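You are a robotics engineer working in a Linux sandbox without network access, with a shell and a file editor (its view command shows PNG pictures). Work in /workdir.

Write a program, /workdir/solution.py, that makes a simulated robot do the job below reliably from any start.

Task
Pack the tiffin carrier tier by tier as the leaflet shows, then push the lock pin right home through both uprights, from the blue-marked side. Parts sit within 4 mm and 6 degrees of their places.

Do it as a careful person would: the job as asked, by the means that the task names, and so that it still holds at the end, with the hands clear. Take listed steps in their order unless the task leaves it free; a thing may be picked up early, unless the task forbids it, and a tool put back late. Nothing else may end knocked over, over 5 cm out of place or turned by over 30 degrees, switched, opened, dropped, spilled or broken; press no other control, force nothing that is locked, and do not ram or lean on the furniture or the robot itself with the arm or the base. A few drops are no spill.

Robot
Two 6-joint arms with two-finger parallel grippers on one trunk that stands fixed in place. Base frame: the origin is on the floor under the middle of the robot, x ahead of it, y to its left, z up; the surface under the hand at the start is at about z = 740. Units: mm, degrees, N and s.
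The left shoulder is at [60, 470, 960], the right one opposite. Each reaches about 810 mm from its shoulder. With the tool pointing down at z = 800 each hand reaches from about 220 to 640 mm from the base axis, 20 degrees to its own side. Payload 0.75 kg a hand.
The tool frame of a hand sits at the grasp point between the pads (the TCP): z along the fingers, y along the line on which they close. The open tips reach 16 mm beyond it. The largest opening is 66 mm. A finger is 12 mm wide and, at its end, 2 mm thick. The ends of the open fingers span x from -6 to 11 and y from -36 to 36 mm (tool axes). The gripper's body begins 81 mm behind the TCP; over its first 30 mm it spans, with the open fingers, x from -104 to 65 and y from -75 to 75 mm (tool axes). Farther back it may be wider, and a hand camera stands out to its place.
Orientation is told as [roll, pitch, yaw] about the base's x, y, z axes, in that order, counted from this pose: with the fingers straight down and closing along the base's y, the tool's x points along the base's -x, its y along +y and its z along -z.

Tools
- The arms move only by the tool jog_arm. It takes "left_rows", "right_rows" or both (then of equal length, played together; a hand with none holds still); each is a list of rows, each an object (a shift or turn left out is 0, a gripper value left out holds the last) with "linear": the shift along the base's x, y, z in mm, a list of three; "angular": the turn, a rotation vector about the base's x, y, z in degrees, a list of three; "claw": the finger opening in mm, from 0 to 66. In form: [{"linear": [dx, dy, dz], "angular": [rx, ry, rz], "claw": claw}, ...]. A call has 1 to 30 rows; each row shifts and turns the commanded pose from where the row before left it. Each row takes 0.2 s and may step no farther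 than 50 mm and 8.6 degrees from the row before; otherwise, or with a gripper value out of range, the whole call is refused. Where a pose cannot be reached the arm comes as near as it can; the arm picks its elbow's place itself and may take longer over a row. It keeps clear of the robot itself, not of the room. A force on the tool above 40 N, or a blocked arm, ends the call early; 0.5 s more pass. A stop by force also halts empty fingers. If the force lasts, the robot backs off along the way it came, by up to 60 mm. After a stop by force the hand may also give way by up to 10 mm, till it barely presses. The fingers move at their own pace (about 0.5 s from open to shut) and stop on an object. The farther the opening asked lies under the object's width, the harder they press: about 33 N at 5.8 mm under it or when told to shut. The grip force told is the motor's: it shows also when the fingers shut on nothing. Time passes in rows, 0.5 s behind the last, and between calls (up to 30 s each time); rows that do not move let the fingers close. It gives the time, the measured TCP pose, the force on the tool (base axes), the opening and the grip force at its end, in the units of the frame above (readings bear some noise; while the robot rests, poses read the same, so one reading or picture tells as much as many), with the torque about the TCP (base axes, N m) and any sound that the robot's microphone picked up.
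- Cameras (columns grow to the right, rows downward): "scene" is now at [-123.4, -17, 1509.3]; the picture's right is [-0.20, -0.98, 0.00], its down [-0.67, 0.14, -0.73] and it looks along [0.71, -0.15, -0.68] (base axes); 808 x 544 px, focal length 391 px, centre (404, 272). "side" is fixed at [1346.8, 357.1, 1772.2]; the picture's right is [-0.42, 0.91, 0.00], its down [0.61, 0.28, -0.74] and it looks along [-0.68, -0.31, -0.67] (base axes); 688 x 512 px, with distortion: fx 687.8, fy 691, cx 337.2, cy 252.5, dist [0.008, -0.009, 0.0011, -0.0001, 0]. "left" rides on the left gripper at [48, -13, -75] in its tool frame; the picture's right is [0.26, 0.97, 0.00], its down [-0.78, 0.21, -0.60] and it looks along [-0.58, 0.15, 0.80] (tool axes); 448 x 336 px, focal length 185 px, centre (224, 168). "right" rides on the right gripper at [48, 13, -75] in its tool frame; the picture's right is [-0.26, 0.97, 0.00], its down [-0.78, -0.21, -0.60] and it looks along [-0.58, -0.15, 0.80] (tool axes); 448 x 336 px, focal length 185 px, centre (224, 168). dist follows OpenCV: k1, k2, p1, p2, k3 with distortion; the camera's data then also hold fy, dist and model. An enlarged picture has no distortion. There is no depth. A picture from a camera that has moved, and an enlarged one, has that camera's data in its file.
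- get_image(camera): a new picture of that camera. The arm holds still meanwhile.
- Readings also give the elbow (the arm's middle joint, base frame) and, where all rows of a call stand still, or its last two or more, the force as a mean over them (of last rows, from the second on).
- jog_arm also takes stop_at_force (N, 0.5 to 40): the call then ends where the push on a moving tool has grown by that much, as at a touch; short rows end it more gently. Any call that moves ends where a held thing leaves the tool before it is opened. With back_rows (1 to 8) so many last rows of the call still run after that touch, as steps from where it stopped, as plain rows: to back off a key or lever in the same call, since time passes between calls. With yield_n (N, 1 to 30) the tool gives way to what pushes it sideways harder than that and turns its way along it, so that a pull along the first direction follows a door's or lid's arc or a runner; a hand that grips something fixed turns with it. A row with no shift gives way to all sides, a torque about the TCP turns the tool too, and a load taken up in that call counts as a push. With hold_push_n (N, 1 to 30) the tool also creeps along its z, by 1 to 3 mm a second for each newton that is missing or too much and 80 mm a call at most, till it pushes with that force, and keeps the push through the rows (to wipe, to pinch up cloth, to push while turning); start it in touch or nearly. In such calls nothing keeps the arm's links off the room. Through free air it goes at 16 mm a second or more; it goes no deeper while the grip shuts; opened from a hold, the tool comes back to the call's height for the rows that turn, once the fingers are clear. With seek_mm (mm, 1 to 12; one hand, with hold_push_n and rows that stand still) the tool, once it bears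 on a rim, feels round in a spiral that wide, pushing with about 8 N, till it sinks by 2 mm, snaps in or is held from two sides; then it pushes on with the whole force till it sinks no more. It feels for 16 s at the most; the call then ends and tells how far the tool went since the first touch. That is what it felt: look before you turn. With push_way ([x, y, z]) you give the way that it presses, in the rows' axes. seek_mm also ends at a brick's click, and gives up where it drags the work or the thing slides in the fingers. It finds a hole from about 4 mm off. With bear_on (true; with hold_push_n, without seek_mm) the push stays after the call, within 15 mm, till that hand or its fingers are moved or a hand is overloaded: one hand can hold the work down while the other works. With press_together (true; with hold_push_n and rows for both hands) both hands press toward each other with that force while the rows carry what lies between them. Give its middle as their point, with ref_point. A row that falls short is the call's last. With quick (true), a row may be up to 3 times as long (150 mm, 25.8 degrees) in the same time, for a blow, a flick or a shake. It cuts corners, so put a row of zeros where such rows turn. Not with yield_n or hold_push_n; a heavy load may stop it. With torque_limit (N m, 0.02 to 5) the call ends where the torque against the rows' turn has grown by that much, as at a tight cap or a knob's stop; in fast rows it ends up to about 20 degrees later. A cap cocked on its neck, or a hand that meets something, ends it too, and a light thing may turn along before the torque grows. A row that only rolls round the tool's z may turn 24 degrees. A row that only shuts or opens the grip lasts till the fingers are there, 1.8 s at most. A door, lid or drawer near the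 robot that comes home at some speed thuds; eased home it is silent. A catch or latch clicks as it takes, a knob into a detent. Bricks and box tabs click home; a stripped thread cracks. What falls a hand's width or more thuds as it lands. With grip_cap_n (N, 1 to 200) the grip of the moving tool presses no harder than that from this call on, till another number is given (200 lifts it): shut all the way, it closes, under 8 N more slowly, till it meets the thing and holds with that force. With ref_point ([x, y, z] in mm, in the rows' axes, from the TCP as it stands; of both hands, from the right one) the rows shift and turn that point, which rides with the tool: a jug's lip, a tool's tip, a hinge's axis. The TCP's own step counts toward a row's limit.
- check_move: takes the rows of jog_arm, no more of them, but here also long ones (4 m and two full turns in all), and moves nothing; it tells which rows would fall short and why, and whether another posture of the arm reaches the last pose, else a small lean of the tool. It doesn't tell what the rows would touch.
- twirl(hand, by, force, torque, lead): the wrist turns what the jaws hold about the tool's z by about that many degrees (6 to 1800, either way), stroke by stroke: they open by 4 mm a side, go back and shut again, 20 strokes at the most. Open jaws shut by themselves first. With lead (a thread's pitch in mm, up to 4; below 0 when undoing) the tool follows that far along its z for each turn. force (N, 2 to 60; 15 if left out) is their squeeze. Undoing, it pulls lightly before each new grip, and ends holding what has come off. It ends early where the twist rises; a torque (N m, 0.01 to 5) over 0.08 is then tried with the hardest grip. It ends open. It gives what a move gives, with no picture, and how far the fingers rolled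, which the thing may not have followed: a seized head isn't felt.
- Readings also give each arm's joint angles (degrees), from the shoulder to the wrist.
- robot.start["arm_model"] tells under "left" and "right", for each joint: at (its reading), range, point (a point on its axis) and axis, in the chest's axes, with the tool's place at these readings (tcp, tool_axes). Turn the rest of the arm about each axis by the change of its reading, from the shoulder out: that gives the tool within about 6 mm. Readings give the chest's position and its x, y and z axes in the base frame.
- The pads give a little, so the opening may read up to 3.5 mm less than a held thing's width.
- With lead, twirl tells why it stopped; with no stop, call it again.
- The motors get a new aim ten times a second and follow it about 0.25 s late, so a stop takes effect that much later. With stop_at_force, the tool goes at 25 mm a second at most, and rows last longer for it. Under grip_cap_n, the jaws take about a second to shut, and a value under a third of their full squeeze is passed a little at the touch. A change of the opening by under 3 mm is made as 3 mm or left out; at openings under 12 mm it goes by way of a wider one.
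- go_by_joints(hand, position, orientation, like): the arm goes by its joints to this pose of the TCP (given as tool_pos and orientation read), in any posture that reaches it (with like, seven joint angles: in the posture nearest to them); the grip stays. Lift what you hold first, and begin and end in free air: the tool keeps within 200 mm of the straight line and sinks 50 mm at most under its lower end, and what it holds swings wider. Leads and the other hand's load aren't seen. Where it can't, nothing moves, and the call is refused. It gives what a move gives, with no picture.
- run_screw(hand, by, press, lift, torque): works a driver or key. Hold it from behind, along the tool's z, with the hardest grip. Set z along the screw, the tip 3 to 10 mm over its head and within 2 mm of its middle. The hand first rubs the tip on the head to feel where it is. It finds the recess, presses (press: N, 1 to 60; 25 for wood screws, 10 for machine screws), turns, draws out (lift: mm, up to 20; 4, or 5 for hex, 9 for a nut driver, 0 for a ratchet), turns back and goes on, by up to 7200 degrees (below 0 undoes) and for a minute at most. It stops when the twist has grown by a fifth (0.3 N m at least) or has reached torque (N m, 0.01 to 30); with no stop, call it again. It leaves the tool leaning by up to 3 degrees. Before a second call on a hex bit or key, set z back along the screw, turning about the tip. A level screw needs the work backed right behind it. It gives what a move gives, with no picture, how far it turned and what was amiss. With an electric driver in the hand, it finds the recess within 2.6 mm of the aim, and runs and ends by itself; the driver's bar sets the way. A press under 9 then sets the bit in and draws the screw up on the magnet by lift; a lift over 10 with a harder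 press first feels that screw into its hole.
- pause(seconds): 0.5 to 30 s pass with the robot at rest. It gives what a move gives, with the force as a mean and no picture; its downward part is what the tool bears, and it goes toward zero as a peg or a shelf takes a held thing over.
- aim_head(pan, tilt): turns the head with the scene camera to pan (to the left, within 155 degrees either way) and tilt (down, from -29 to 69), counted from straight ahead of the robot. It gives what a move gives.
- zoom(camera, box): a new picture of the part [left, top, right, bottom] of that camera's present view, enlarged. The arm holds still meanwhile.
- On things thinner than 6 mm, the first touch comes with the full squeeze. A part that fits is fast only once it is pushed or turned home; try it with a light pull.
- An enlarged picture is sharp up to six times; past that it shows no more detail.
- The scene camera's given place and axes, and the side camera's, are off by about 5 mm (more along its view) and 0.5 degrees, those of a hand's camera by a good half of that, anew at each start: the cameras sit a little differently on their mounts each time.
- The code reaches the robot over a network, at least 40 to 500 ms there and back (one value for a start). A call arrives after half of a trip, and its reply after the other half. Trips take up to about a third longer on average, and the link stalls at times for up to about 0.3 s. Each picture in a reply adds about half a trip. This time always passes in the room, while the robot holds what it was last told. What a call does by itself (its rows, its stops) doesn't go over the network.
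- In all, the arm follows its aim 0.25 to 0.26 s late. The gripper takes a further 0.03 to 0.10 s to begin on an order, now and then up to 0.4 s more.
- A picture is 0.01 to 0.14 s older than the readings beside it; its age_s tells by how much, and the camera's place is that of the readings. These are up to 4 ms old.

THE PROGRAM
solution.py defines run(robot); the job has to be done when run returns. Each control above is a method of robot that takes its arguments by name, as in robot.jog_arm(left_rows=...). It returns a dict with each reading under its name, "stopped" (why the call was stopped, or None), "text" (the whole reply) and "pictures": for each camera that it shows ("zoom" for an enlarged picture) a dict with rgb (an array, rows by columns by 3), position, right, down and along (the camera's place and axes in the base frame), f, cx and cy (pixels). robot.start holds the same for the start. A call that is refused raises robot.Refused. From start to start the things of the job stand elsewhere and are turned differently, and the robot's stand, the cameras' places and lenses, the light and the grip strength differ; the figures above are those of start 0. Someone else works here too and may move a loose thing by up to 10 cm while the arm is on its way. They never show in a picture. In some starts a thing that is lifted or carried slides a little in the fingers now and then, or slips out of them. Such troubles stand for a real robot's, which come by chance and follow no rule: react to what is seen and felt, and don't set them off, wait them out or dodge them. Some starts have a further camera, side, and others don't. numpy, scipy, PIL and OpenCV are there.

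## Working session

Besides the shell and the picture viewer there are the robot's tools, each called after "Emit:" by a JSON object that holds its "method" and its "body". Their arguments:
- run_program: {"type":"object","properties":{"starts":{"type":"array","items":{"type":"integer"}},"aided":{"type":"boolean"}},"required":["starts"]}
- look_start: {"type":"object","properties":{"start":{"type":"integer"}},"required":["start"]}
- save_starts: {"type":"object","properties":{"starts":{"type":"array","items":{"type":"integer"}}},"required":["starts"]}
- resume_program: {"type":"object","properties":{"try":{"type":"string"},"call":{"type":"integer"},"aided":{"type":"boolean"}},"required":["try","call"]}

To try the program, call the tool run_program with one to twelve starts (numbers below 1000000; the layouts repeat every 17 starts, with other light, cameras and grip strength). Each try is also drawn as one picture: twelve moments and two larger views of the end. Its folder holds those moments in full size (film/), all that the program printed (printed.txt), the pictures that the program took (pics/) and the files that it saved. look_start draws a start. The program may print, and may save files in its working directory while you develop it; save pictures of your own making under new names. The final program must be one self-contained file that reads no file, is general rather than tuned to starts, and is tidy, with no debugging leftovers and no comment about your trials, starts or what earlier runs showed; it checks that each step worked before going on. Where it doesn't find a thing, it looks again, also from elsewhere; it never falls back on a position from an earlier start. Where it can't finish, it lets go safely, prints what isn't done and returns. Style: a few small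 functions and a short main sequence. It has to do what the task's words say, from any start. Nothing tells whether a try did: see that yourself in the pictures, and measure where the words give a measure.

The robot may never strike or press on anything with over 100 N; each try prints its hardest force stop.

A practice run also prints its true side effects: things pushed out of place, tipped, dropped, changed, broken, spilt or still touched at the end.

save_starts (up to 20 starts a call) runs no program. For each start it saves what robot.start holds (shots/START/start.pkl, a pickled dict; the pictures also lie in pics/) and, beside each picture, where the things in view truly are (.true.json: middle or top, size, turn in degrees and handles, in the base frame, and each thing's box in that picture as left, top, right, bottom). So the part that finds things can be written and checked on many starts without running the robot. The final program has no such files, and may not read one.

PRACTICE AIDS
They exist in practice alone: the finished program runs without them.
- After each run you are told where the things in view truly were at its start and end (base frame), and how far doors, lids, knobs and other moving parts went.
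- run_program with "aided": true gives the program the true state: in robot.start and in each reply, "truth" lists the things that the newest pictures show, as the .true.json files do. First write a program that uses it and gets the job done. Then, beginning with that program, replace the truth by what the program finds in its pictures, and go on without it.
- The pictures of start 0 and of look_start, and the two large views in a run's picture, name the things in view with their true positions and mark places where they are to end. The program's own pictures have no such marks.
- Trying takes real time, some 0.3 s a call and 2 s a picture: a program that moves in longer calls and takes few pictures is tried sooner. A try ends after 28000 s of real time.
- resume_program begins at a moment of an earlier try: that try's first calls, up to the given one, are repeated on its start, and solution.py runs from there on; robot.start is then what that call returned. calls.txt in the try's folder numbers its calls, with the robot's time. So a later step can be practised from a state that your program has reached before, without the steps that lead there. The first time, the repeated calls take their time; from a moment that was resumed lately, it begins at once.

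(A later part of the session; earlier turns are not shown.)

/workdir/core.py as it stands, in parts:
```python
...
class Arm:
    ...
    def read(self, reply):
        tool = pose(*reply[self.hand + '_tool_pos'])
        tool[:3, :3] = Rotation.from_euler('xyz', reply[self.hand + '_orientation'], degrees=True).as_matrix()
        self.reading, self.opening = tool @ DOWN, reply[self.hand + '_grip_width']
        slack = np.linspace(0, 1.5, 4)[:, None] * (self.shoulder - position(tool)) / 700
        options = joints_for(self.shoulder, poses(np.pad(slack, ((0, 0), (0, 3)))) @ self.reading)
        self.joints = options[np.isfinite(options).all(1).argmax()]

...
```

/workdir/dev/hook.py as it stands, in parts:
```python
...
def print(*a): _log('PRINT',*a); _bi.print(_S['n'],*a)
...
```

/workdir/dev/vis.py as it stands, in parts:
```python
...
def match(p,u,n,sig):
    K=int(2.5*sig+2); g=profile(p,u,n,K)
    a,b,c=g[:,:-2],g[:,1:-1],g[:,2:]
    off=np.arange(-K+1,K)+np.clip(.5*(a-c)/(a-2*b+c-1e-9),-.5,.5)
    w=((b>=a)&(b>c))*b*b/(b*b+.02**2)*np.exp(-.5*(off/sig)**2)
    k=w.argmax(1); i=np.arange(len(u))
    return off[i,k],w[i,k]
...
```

View /tmp/m.png

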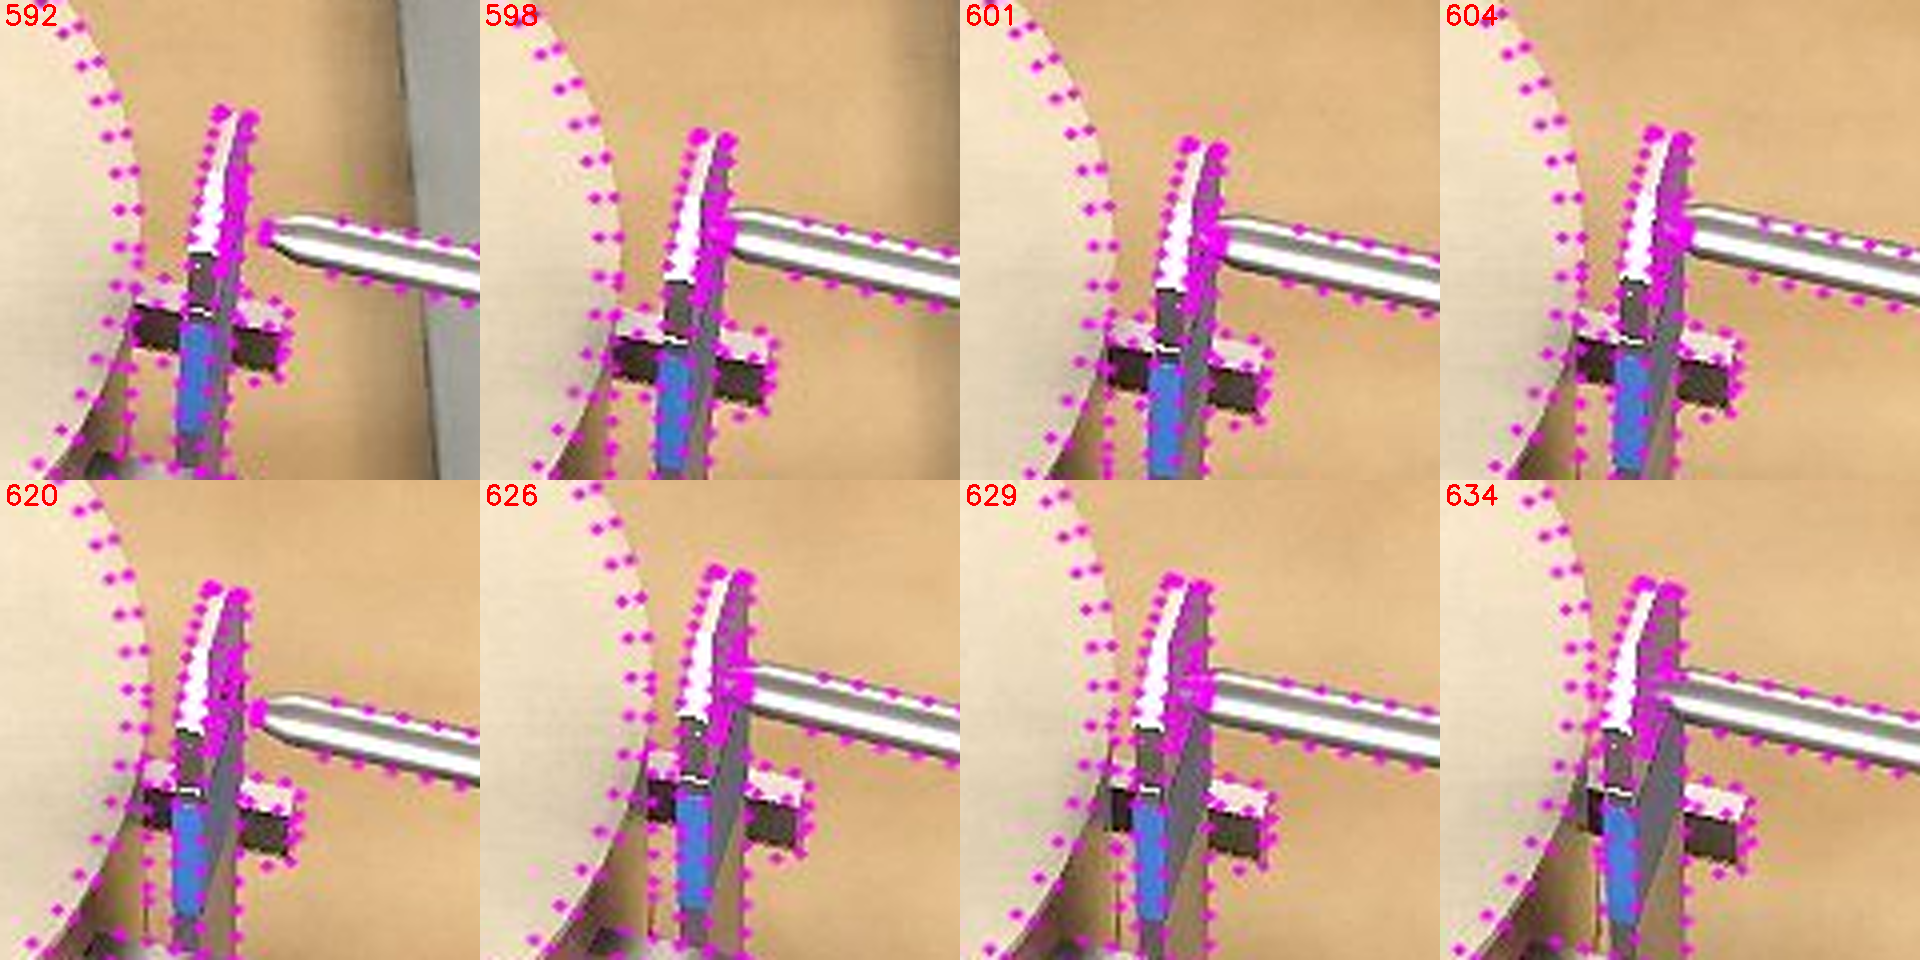

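```bash
cd /workdir && cat > dev/jumps.py <<'E'
import sys,glob,re,numpy as np
pat=re.compile(r'^ *(\d+) +\d+ +(\w+)/([a-z ]+?) (True|False|None|0\.\d+) sc ([\d. ]+) n (\d+) d \[(.*?)\] err \[(.*?)\] h(\S+) l(\S+)/(\d+)')
rows=[]
for r in sys.argv[1:]:
  for d in sorted(glob.glob('/workdir/runs/%s_*'%r)):
    last={}; 
    try: L=open(d+'/log.txt').read().split('\n')
    except: continue
    for l in L:
        m=pat.match(l)
        if not m: continue
        n,cam,kind,ok,sc,cnt,dd,err,h,le,tl=m.groups(); sc=[float(x) for x in sc.split()]; dd=np.array(dd.split(),float); err=np.array(err.split(),float); n=int(n)
        prev=last.get(kind)
        if ok not in('False','None') and len(sc)>1 and (np.linalg.norm(dd[:3])>3 or np.linalg.norm(dd[3:])>3):
            rival=prev[2] if prev and prev[0]==n-1 and prev[3]!=cam and prev[4] not in ('False','None') else 0
            print(d[14:],n,cam,kind,sc,'n',cnt,'rival',rival,'d %.0f/%.0f'%(np.linalg.norm(dd[:3]),np.linalg.norm(dd[3:])),'before',prev and prev[1],'after',err,h,le,tl)
        last[kind]=(n,err,sc[0],cam,ok)
E
python3 dev/jumps.py 023 031 022 019 | grep -v 'rival 0 ' | cut -c1-200; python3 dev/jumps.py 023 031 022 019 | wc -l
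```

```text
023_start35 64 scene frame [0.72, 0.4] n 228 rival 0.79 d 14/3 before [-5.2 -3.6  8.5] after [-12.6  -1.   -0.2] 0.7 1.2 1
023_start35 69 scene frame [0.75, 0.43] n 290 rival 0.69 d 7/1 before [-5.3 -2.5  0.5] after [-10.2  -0.9   0.5] -0.1 0.0 0
023_start55 643 scene frame [0.72, 0.54] n 241 rival 0.76 d 6/0 before [ 1.  -5.2  0.5] after [3.1 0.5 0.5] 0.6 0.1 0
023_start57 150 scene rice box [0.73, 0.56] n 36 rival 0.87 d 4/11 before [-5.7  1.5  1.3] after [-4.3  3.2  1.6] 2.8 8.4 0
023_start65 67 scene frame [0.73, 0.15, 0.13] n 325 rival 0.59 d 66/35 before [ -0.8  -9.1 -25.3] after [ 6.9 -6.7 -4. ] 0.2 33.7 34
023_start65 152 scene green tier [0.8, 0.51] n 73 rival 0.89 d 14/6 before [-3.9 -1.8 13.7] after [-1.7 -3.6  7.1] 0.5 3.9 4
031_start72 578 scene frame [0.65, 0.53] n 273 rival 0.61 d 6/6 before [ 8.7 -4.   0.4] after [ 2.2 -4.1  0.2] 0.6 0.2 0
031_start72 639 scene lock pin [0.67, 0.56] n 58 rival 0.84 d 8/5 before [ 2.  -3.5  0.2] after [ 12.7  -8.5 -16.8] -82.3 6.9 91
031_start72 651 scene lock pin [0.6, 0.52] n 28 rival 0.69 d 10/13 before [ 4.  -2.2  1.7] after [ 16.2   1.9 -18.4] -80.8 12.3 92
031_start72 652 right lock pin [0.6, 0.4, 0.4] n 83 rival 0.6 d 22/6 before [ 16.2   1.9 -18.4] after [3.3 4.  5.8] -75.8 9.6 92
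031_start72 662 scene lock pin [0.87, 0.28] n 129 rival 0.52 d 20/12 before [ 2.4  1.8 -1.9] after [ 5.2 -5.5 -3.5] -121.6 3.8 85
031_start72 744 scene frame [0.64, 0.4] n 231 rival 0.66 d 6/7 before [ 1.3 -8.1 -1. ] after [ 0.9 -4.   1.9] -0.4 20.2 20
031_start72 752 scene lock pin [0.76, 0.16] n 109 rival 0.6 d 4/17 before [-22.6 -13.5   3.6] after [-0.6 -3.3  3.1] -16.5 43.7 133
031_start72 763 scene lock pin [0.66, 0.24] n 127 rival 0.64 d 6/8 before [-16.6  -7.3  10.8] after [-9.3  3.2  9.9] -6.5 41.6 138
031_start72 764 right lock pin [0.56, 0.47] n 67 rival 0.66 d 3/6 before [-9.3  3.2  9.9] after [-8.4 -5.2  4.6] -3.7 47.5 138
031_start72 765 scene lock pin [0.76, 0.41] n 115 rival 0.56 d 6/8 before [-8.4 -5.2  4.6] after [ 5.7 -5.9 -2.1] -15.4 49.5 138
031_start73 705 scene frame [0.71, 0.33] n 210 rival 0.64 d 7/1 before [-0.3 -4.7  0.5] after [2.2 1.1 0.5] 0.9 0.1 0
031_start74 130 scene rice box [0.71, 0.29] n 108 rival 0.88 d 5/7 before [ 3.  -8.6  2. ] after [-1.  -4.7  1.1] 0.2 6.1 2
031_start74 598 scene frame [0.7, 0.24] n 260 rival 0.69 d 9/0 before [ -2.7 -13.4   0.4] after [-0.3 -4.4  0.5] 0.2 0.0 0
031_start74 601 scene frame [0.73, 0.39] n 258 rival 0.73 d 7/0 before [ -2.2 -11.2   1.1] after [-0.9 -4.9  1. ] 0.1 0.1 0
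031_start74 604 scene frame [0.7, 0.36] n 262 rival 0.71 d 10/0 before [ -2.8 -13.7   1.5] after [-0.9 -4.8  1.7] -0.0 0.1 0
031_start74 607 scene frame [0.7, 0.34] n 263 rival 0.72 d 9/0 before [ -3.  -13.7   2.4] after [-1.5 -4.9  1.8] 0.2 0.1 0
031_start74 626 scene frame [0.74, 0.47] n 249 rival 0.77 d 7/0 before [ -2.9 -10.8   1.7] after [-1.1 -5.1  2. ] -0.1 0.1 0
031_start74 629 scene frame [0.73, 0.42] n 255 rival 0.69 d 9/0 before [ -3.1 -13.1   2.3] after [-2.2 -5.1  3. ] 0.0 0.1 0
031_start74 634 scene frame [0.7, 0.32] n 247 rival 0.7 d 11/0 before [ -4.3 -14.1   3.3] after [-2.8 -5.   3.9] 0.2 0.1 0
031_start74 640 scene frame [0.7, 0.24] n 242 rival 0.74 d 11/0 before [ -4.1 -15.    4.6] after [-2.3 -5.8  4.2] -0.1 0.1 0
031_start74 661 scene frame [0.74, 0.45] n 240 rival 0.7 d 7/0 before [ -3.3 -10.7   2.8] after [-1.8 -5.   3. ] -0.1 0.1 0
031_start74 664 scene frame [0.74, 0.31] n 239 rival 0.69 d 10/0 before [ -3.6 -12.    3.1] after [-1.9 -5.7  3.6] -0.2 0.1 0
031_start74 667 scene frame [0.68, 0.29] n 230 rival 0.72 d 11/0 before [ -4.  -14.    3.9] after [-2.3 -5.6  4.4] 0.1 0.1 0
031_start74 670 scene frame [0.69, 0.29] n 232 rival 0.73 d 12/0 before [ -4.3 -13.8   4.3] after [-3.  -5.1  4.6] -0.1 0.1 0
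031_start75 529 scene curry box [0.85, 0.48] n 67 rival 0.79 d 3/7 before [ 1.4 -2.6  5.9] after [-0.6 -1.6  2.9] -0.3 0.4 0
022_start35 106 scene frame [0.74, 0.47] n 96 rival 0.63 d 6/1 before [-1.9 -3.5  0.5] after [-8.  -1.7  0.5] -0.3 0.2 0
022_start42 83 scene frame [0.69, 0.45] n 341 rival 0.78 d 6/6 before [-4.6  1.1 -8.8] after [-0.4  2.2 -5.9] 0.6 2.6 3
019_start11 686 scene frame [0.68, 0.32] n 255 rival 0.76 d 9/0 before [ -2.2 -11.4   0.6] after [ 0.1 -2.7  0.6] -0.5 0.0 0
019_start11 689 scene frame [0.65, 0.32] n 260 rival 0.79 d 10/0 before [ -1.7 -11.5   0.7] after [ 0.5 -2.1  0.9] -0.7 0.0 0
019_start3 439 scene green tier [0.81, 0.5] n 202 rival 0.75 d 2/5 before [1.8 1.6 0.1] after [-0.7  0.8  0. ] 0.1 0.2 0
019_start3 487 scene frame [0.73, 0.49] n 244 rival 0.77 d 11/17 before [ 0.4 10.3  0.4] after [-1.4 -0.1  0.4] 0.2 0.2 0
161
```

```bash
cd /workdir && awk '$1>=700 && $1<=790' runs/031_start72/log.txt | cut -c1-180 | grep -v 'choose\|tight\|red tier\|right/frame'
```

```text
700 1337    scene/lock pin True sc 0.72 n 140 d [-0.3 -1.6 -1.9  0.   0.2  0.1] err [ 0.5 -3.8  2. ] h-63.9 l8.5/98
701 1337 SURVEY missing [] fences 1893
701 1337 PLAN ('0.2', 'lock pin', 'right', 'lean 0', 24, array([ 319.4, -131.1,  929.4]), array([ 318.7, -128.6,  930.7]), '98', 'in') cpu 0
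701 1337 PICK lock pin
701 1337 PARK
703 1350  move right 40 to [ 324.9 -123.8 1014.3] miss [ 4.9  0.4 -2.8] [-0.2 -0.  -0.7] q [ 55.  21.  70.  -4.  98. -46.] F [-0.9, -2.8, 0.5] o 41.5
704 1351  claw 40 41.5
705 1351    right/lock pin True sc 0.87 n 126 d [-0.3 -1.1 -0.9 -0.1 -0.6  0. ] err [ 0.7 -3.8  2.1] h-63.8 l8.1/98
706 1354  move right 5 to [ 321.1 -127.7  977.4] miss [ 1.  -0.2  0.4] [ 0.1  0.  -0.4] q [ 55.  20.  78.  -4.  90. -45.] F [7.0, 8.9, 0.4] o 41.5
707 1354    right/lock pin True sc 0.86 n 120 d [ 0.1 -0.2 -0.8  0.  -0.   0. ] err [ 0.8 -3.8  2. ] h-63.8 l8.1/98
708 1358  move right 5 to [ 322.4 -131.2  940.9] miss [ 2.4 -1.3 -1.1] [-0.1 -0.2  0.8] q [ 54.  22.  84.  -4.  83. -43.] F [-0.5, 1.1, 3.2] o 41.5
709 1359  move right 1 to [ 320.2 -129.6  941.8] miss [ 0.4  0.3 -0.2] [ 0.1 -0.1 -0.1] q [ 54.  22.  83.  -4.  83. -44.] F [1.5, -1.2, -3.9] o 41.5
710 1359    right/lock pin True sc 0.80 n 116 d [ 0.4 -0.3 -0.8  0.  -0.1  0. ] err [ 0.8 -3.8  1.9] h-63.7 l8.1/98
711 1361  claw 0 22.5
713 1370  move right 29 to [ 343.3 -298.4  967. ] miss [-1.7 -0.5  0.2] [ 0.1 -0.1 -0.3] q [ 35.   1. 107.  -6.  78. -63.] F [5.7, 5.1, -0.3] o 22.5
714 1370    right/lock pin True sc 0.88 n 123 d [ 0.8 -0.6 -0.6 -0.   0.2  0. ] err [ 0.9 -3.4  1.2] h-63.4 l8.2/99
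714 1370 PLAN ('0.2', 'lock pin', 'right', 'lean 0', 24, array([ 343.4, -299.8,  952.2]), array([ 318.9, -128.7,  930.3]), '98', 'in') cpu 0
714 1370 PUT_IN lock pin
715 1372  move right 4 to [ 341.8 -299.1 1002.1] miss [-1.5  0.1 -0.2] [ 0.2 -0.4 -0. ] q [ 35.  -1. 103.  -6.  84. -63.] F [0.9, -0.6, -5.0] o 22.5
716 1372    right/lock pin True sc 0.85 n 116 d [ 0.1 -0.1 -0.1 -0.   0.1  0. ] err [ 2.1 -3.2  0.6] h-62.9 l8.7/99
717 1372    right/lock pin True sc 0.86 n 117 d [ 0.1 -0.  -0.  -0.   0.   0. ] err [ 1.5 -2.8  0.6] h-62.9 l8.6/99
718 1372    scene/frame True sc 0.73 n 251 d [ 0.5  0.7 -1.3  0.2  0.3  0. ] err [ 0.7 -3.4  1.9] h0.0 l8.7/9
718 1372    scene/lock pin True sc 0.90 n 125 d [-1.2 -0.6  0.4  0.   0.3  0.1] err [ 1.  -4.2  0.8] h-62.9 l8.9/99
719 1377  move right 4 to [ 340.9 -298.9  970.7] miss [-1.4 -0.3 -1.8] [-0.1  0.3 -0.1] q [ 36.   1. 107.  -7.  79. -61.] F [0.6, -0.9, 2.0] o 22.5
719 1377 LINE_UP lock pin 160 1.0
720 1379  move right 3 to [ 339.6 -282.7  968.3] miss [-0.5  0.2 -1.7] [-0.3  0.1  0. ] q [ 38.   3. 105.  -6.  79. -59.] F [-4.9, -5.8, -2.7] o 22.5
721 1381  move right 1 to [ 339.8 -282.1  970.6] miss [-0.3  0.8  0.4] [-0.1 -0.1  0.1] q [ 38.   3. 105.  -6.  80. -59.] F [1.8, 0.1, -3.5] o 22.5
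722 1381    right/lock pin True sc 0.80 n 116 d [ 0.2 -0.  -0.3 -0.  -0.2 -0. ] err [ 1.6 -3.2  1. ] h-61.3 l8.9/99
723 1381    scene/frame True sc 0.76 n 253 d [ 0.6  1.  -2.4  0.1  0.5 -0. ] err [ 0.6 -3.3  2. ] h0.2 l8.7/9
723 1381    scene/lock pin True sc 0.85 n 124 d [-0.5 -0.   0.5  0.   0.3  0.1] err [ 1.1 -3.5  1.5] h-61.3 l9.2/99
724 1384  move right 1 to [ 341.4 -282.7  969.4] miss [ 1.1  0.1 -0.6] [0.1 0.2 0.2] q [ 37.   3. 105.  -6.  79. -60.] F [-4.6, -3.1, -1.0] o 22.5
725 1386  move right 1 to [ 340.6 -282.6  970.9] miss [0.2 0.2 0.9] [ 0.1 -0.3 -0.1] q [ 37.   3. 105.  -6.  79. -60.] F [5.5, 4.8, -0.4] o 22.5
726 1387  move right 1 to [ 340.3 -283.1  969.5] miss [-0.1 -0.3 -0.5] [-0.1 -0.1  0.1] q [ 37.   3. 105.  -6.  79. -60.] F [-0.7, -1.1, 1.7] o 22.5
727 1387    right/lock pin True sc 0.86 n 116 d [ 0.3 -0.  -0.5  0.   0.  -0.1] err [ 1.  -3.4  2. ] h-61.2 l9.1/99
728 1387    scene/frame True sc 0.76 n 249 d [ 0.7  1.2 -2.9  0.   0.6  0.1] err [ 0.5 -3.1  2.1] h0.1 l8.8/9
728 1387    scene/lock pin True sc 0.85 n 124 d [ 0.5  0.8  0.6 -0.   0.3  0. ] err [ 0.5 -3.3  1.8] h-61.2 l9.3/99
728 1387 LINE_UP lock pin 147 2
729 1391  move right 2 to [ 340.2 -273.3  968.9] miss [ 2.  -3.1  0.5] [-0.1  0.4  0.1] q [ 39.   4. 104.  -6.  80. -59.] F [-3.7, -6.4, -0.8] o 22.5
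730 1392  move right 1 to [ 339.  -271.5  969. ] miss [ 0.8 -1.4  0.6] [0.2 0.1 0.3] q [ 39.   4. 104.  -6.  79. -58.] F [8.6, 3.4, -0.8] o 22.5
731 1392    right/lock pin True sc 0.84 n 116 d [ 0.2 -0.  -0.3  0.  -0.2 -0.1] err [ 1.1 -4.3  0.8] h-61.4 l9.1/99
732 1392    scene/frame True sc 0.72 n 252 d [ 0.1  1.4 -1.9 -0.2  0.  -0.1] err [ 0.5 -4.4  1. ] h0.1 l11.5/12
732 1392    scene/lock pin True sc 0.80 n 123 d [ 1.8  3.6  5.2  0.   0.2 -0. ] err [ 1.  -3.9  1.6] h-61.5 l9.3/99
733 1396  move right 2 to [ 338.8 -262.2  977.9] miss [ 1.  -3.5 -0.5] [-0.1  0.   0.3] q [ 41.   6. 100.  -8.  84. -56.] F [-4.9, -8.9, -1.9] o 22.5
734 1398  move right 1 to [ 339.1 -261.6  978.6] miss [ 1.4 -3.  -0. ] [-0.1  0.3  0.1] q [ 41.   6. 100.  -8.  84. -56.] F [-4.1, -8.9, -1.9] o 22.5
735 1399  move right 1 to [ 339.2 -261.2  978.4] miss [ 1.5 -2.6 -0.1] [-0.1  0.5  0.2] q [ 41.   6.  99.  -8.  84. -56.] F [-5.5, -10.3, -2.0] o 22.5
736 1400  move right 1 to [ 338.4 -260.2  979. ] miss [ 0.7 -1.6  0.5] [-0.   0.4  0.1] q [ 42.   6.  99.  -8.  84. -56.] F [6.9, -0.1, 0.0] o 22.5
737 1400    right/lock pin True sc 0.86 n 116 d [ 0.2 -0.  -0.3  0.  -0.6 -0. ] err [ 1.2 -3.7  1.1] h-53.3 l12.0/101
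738 1400    scene/frame True sc 0.72 n 263 d [-0.2  1.   0.  -0.   0.1 -0.1] err [ 1.1 -4.4 -0.1] h0.2 l14.2/14
738 1400    scene/lock pin True sc 0.82 n 122 d [-1.7 -2.7 -3.7 -0.  -0.  -0.1] err [ 1.3 -3.1  2. ] h-53.4 l12.0/102
739 1405  move right 3 to [ 336.7 -247.9  987.4] miss [-0.2 -0.9 -0.4] [-0.1  0.1 -0.1] q [ 44.   8.  96. -10.  88. -54.] F [-4.7, -10.8, -1.1] o 22.5
740 1405    right/lock pin True sc 0.71 n 123 d [ 0.1 -0.  -0.3 -0.  -0.9  0.1] err [ 1.  -3.3  0.7] h-47.8 l14.0/103
741 1405    scene/frame True sc 0.75 n 254 d [ 3.7  3.6 -3.1  0.8 -1.1  1. ] err [ 0.4 -4.2  3.1] h0.5 l17.1/17
741 1405    scene/lock pin True sc 0.70 n 120 d [-0.9 -1.5 -1.1  0.  -0.  -0.1] err [ 0.9 -2.8  1.7] h-47.8 l14.2/103
742 1409  move right 3 to [ 336.  -233.  1001.9] miss [ 0.9 -0.7  0.3] [0.  0.  0.3] q [ 47.  10.  91. -13.  93. -51.] F [-3.2, -11.8, -1.6] o 22.5
743 1409    right/lock pin True sc 0.76 n 118 d [ 0.2 -0.1 -0.5  0.  -0.1  0.1] err [-0.1 -3.8  0.7] h-44.1 l17.4/106
744 1409    scene/frame True sc 0.64 0.40 n 231 d [-1.2  5.  -3.2  1.3 -0.1  7.2] err [ 0.9 -4.   1.9] h-0.4 l20.2/20
744 1409    scene/lock pin True sc 0.69 n 115 d [ 0.1  0.3  1.4  0.  -0.  -0.1] err [ 0.4 -3.7  1.2] h-44.1 l17.4/106
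744 1409 PRINT Looking again: the lock pin cannot be lined up
744 1409 REGROUP
745 1409    right/lock pin True sc 0.83 n 118 d [ 0.2 -0.  -0.3 -0.  -0.6  0.1] err [ 0.2 -3.5  1.9] h-44.0 l16.8/106
745 1409 PARK
745 1409 PARK
746 1417  move right 14 to [ 316.  -125.2  980.5] miss [-4.6  4.   1.2] [-0.3 -0.4 -0.6] q [ 55.  20.  79.  -3.  89. -45.] F [1.8, -1.9, 2.0] o 22.5
747 1417    scene/frame True sc 0.67 0.46 n 229 d [ -0.7   4.1 -12.   -0.9   1.4  -0.6] err [ 1.5 -4.   1.5] h-0.2 l19.4/19
748 1417 SURVEY missing [] fences 1884
748 1417 PLAN ('0.3', 'lock pin', 'right', 'lean 1', 24, array([ 316.1, -126.7,  966.2]), array([311.7, -92.2, 947.7]), '99', 'in') cpu 0
748 1417 PUT_IN lock pin
749 1422  move right 9 to [ 330.9 -241.  1040. ] miss [-5.6 10.7 -9.4] [-0.4 -1.  -1.4] q [ 48.   8.  86. -14. 100. -54.] F [6.6, 14.4, -7.6] o 22.5
750 1422    right/lock pin False sc 0.30 0.27 0.25 n 69 d [-3.   1.6  3.1 -0.1  9.4  8.7] err [-4.6 17.3 32.8] h-14.7 l18.4/133
751 1422    right/lock pin True sc 0.60 n 51 d [-4.   2.5  3.   0.6 30.5 15.4] err [-22.6 -13.5   3.6] h8.0 l47.9/133
752 1422    scene/lock pin True sc 0.76 0.16 n 109 d [  1.6  -2.1  -3.5   0.1  -4.1 -16.9] err [-0.6 -3.3  3.1] h-16.5 l43.7/133
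753 1422    right/lock pin True sc 0.72 n 108 d [ 2.5 -1.3 -2.  -0.   0.2  0. ] err [ 0.6 -2.9  1.3] h-16.4 l43.9/134
754 1422    scene/frame False sc 0.46 0.15 0.06 n 267 d [ 41.8  -1.  -20.5   4.5  11.1   7.9] err [-6.5 58.   0.4] h3.8 l19.4/9
754 1422    scene/lock pin True sc 0.73 n 110 d [-1.7  0.6  0.8  0.  -0.2 -0. ] err [ 0.6 -3.6  1.6] h-16.5 l43.7/134
754 1422 PRINT Looking again: the frame is not where it was expected
754 1422 REGROUP
755 1422    right/lock pin True sc 0.70 n 108 d [ 1.1 -0.2 -0.8 -0.  -0.1  0.2] err [ 0.7 -2.6  1.2] h-16.3 l43.7/134
755 1422 PARK
755 1422 PARK
756 1433  move right 8 to [ 325.3 -136.3  985.5] miss [ 5.  -7.7  6.1] [0.4 0.8 0.5] q [ 54.  20.  78.  -5.  90. -45.] F [-4.5, -11.4, -0.3] o 22.5
757 1433    scene/frame True sc 0.56 0.38 0.05 n 234 d [44.4  3.4 -6.2 -1.7 -3.1  1.9] err [ 3.3 -4.  -1.2] h0.8 l22.6/22
758 1433 SURVEY missing [] fences 1893
758 1433 PLAN ('0.3', 'lock pin', 'right', 'lean 24', 24, array([ 325.8, -140.8,  969.1]), array([ 327.4, -124.2,  957.7]), '101', 'in') cpu 0
758 1433 PUT_IN lock pin
759 1438  move right 9 to [ 322.6 -131.9 1033.4] miss [-2.8  4.2 -5.7] [-0.6  0.1 -0.6] q [ 54.  20.  69.  -4. 100. -46.] F [1.9, 4.0, -8.9] o 22.5
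760 1442  move right 13 to [ 354.5 -273.3 1064.3] miss [-3.8  8.4 -7.1] [-0.7 -0.3 -1.2] q [ 32.   1.  88.   4.  95. -71.] F [9.7, 11.2, -5.9] o 22.5
761 1442    right/lock pin False sc 0.42 0.39 0.33 n 47 d [-7.5  2.5  2.3 -0.1 22.5  9.1] err [-3.6 17.8 33.2] h-12.6 l22.2/138
762 1442    right/lock pin True sc 0.64 n 46 d [-6.1  2.9  0.5 -2.6 23.5 11. ] err [-16.6  -7.3  10.8] h3.5 l44.8/138
763 1442    scene/lock pin True sc 0.66 0.24 n 127 d [ 5.1 -2.4 -0.1  0.  -3.5 -7. ] err [-9.3  3.2  9.9] h-6.5 l41.6/138
764 1442    right/lock pin True sc 0.56 0.47 n 67 d [-2.3 -0.9 -1.4 -0.   6.   1.4] err [-8.4 -5.2  4.6] h-3.7 l47.5/138
765 1442    scene/frame False sc 0.42 0.10 0.07 n 215 d [ 46.9  14.7 -33.7  13.    7.4   7.1] err [-12.7  60.   -0.2] h4.8 l22.6/12
765 1442    scene/lock pin True sc 0.76 0.41 n 115 d [ 0.4 -3.3 -5.3  0.1  2.  -7.9] err [ 5.7 -5.9 -2.1] h-15.4 l49.5/138
765 1442 PRINT Looking again: the frame is not where it was expected
765 1442 REGROUP
766 1442    right/lock pin True sc 0.65 n 83 d [ 1.   1.9  2.9 -0.3  1.6  0.6] err [ 3.  -6.  -1.2] h-14.5 l51.1/138
766 1442 PARK
766 1442 PARK
767 1455  move right 11 to [ 328.1 -134.3  988.3] miss [ 7.8 -5.6  8.8] [ 1.1 -0.   0.9] q [ 54.  19.  78.  -5.  90. -44.] F [-5.2, -10.6, -0.1] o 22.5
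768 1455    scene/frame True sc 0.59 0.38 0.11 n 242 d [43.8  4.4 -7.3  0.5 -8.3 -3.4] err [ 2.8 -4.5 -1.1] h0.1 l30.9/31
769 1455 SURVEY missing [] fences 1893
769 1455 PLAN ('0.7', 'lock pin', 'right', 'lean 53', 24, array([ 329.5, -142.7,  970.2]), array([ 329.1, -140.5,  967.9]), '97', 'in') cpu 0
769 1455 PUT_IN lock pin
770 1462  move right 19 to [ 327.5 -134.  1097.1] miss [-0.6  0.1  0.5] [ 0.3  0.1 -0.1] q [ 54.  21.  55.  -5. 112. -47.] F [-7.0, -11.0, -9.4] o 22.5
771 1466 TEXT ['stopped in row 11 (right hand): the held thing left the tool; the commanded pose is now the measured one']
772 1467 PRINT Looking again: the right arm was stopped: stopped in row 11 (right hand): the held thing left the tool; the commanded pose is now the measured one
772 1467 REGROUP
772 1467 UNLOAD lock pin
772 1467 PARK
772 1467 PARK
774 1475  move right 29 to [ 208.5 -600.4 1089.6] miss [-1.6 -0.1 -0.3] [ 0.2 -0.2  0.3] q [-40. -37. 117.   1.  91.  -1.] F [3.0, -0.9, 3.0] o 0.0
775 1475    scene/frame False sc 0.55 0.37 0.09 n 215 d [  1.    3.7 -30.6  -9.7  31.5  -0.9] err [-22.2  56.5  13.9] h4.1 l30.9/9
776 1475    scene/frame True sc 0.69 0.69 0.69 n 241 d [-1.5 -4.   4.6 -0.   0.   0. ] err [ 7.5 -6.3 -6.9] h0.1 l9.5/9
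778 1475    find scene lock pin [ 358.7 -396.9  745. ] x1 True sc 0.80 0.80 0.80 n 124 d [ -7.5 -10.3 -15.    0.    0.1  -0.1] err [ 2.  -2.8  1.9] h89.8 l0.0/90
778 1475 SURVEY missing [] fences 1902
778 1475 PLAN ('0.3', 'lock pin', 'right', 'lean 0', 24, array([ 363.5, -399.7,  753.9]), array([ 371.4, -253.7,  913.1]), '93', 'in') cpu 0
778 1475 PICK lock pin
778 1475 PARK
779 1490  move right 24 to [ 362.4 -398.2  839.7] miss [-1.2  1.9 -2.3] [-0.5  0.2 -0.1] q [ 14.   8. 126.   1.  48. -74.] F [0.0, -0.9, 3.2] o 0.0
780 1492  claw 40 40.0
781 1492    right/lock pin True sc 0.85 n 138 d [-0.2 -0.5 -2.5  0.  -0.2  0.2] err [ 2.6 -3.5  0.7] h89.9 l0.1/90
782 1495  move right 5 to [ 364.9 -401.3  799.8] miss [ 0.6 -0.4 -0.8] [-0.3 -0.1 -0.2] q [ 13.  15. 127.   1.  40. -76.] F [0.7, 1.4, 2.6] o 40.0
783 1495    right/lock pin True sc 0.77 n 137 d [ 0.6 -0.  -0.6  0.   0.2  0.1] err [ 2.5 -3.4  0.5] h89.9 l0.1/90
784 1498  move right 5 to [ 363.9 -400.4  765.5] miss [-0.4  0.4 -0.1] [-0.2 -0.3 -0. ] q [ 13.  21. 128.   1.  33. -76.] F [1.6, 0.2, 3.1] o 40.0
785 1498    right/lock pin True sc 0.88 n 132 d [ 0.3 -0.1 -0.2  0.  -0.5  0.1] err [ 2.5 -3.4  0.9] h90.0 l0.2/90
786 1500  claw 0 22.8
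787 1503  move right 5 to [ 363.5 -400.1  790.1] miss [ 0.2  0.4 -0.2] [0.3 0.  0. ] q [ 13.  16. 128.   1.  38. -75.] F [-0.5, -0.9, -5.6] o 22.8
788 1503    right/lock pin True sc 0.82 n 131 d [-0.1  1.1  0.2  0.  -0.2 -0.4] err [ 2.3 -3.9  0.9] h90.5 l0.5/90
788 1503 PLAN ('0.2', 'lock pin', 'right', 'lean 0', 24, array([ 363.6, -399.8,  777.4]), array([ 371.4, -253.6,  913.1]), '93', 'in') cpu 0
788 1503 PUT_IN lock pin
789 1507  move right 12 to [ 382.5 -430.3  953.8] miss [-0.5 -0.9 -0.1] [0.1 0.1 0.4] q [  7.   4. 106.   2.  81. -88.] F [0.0, 0.5, -5.5] o 22.8
790 1507    right/lock pin True sc 0.85 n 132 d [ 0.1 -0.1 -0.1 -0.   0.   0.2] err [ 2.4 -4.2  0.7] h90.0 l9.3/90
```

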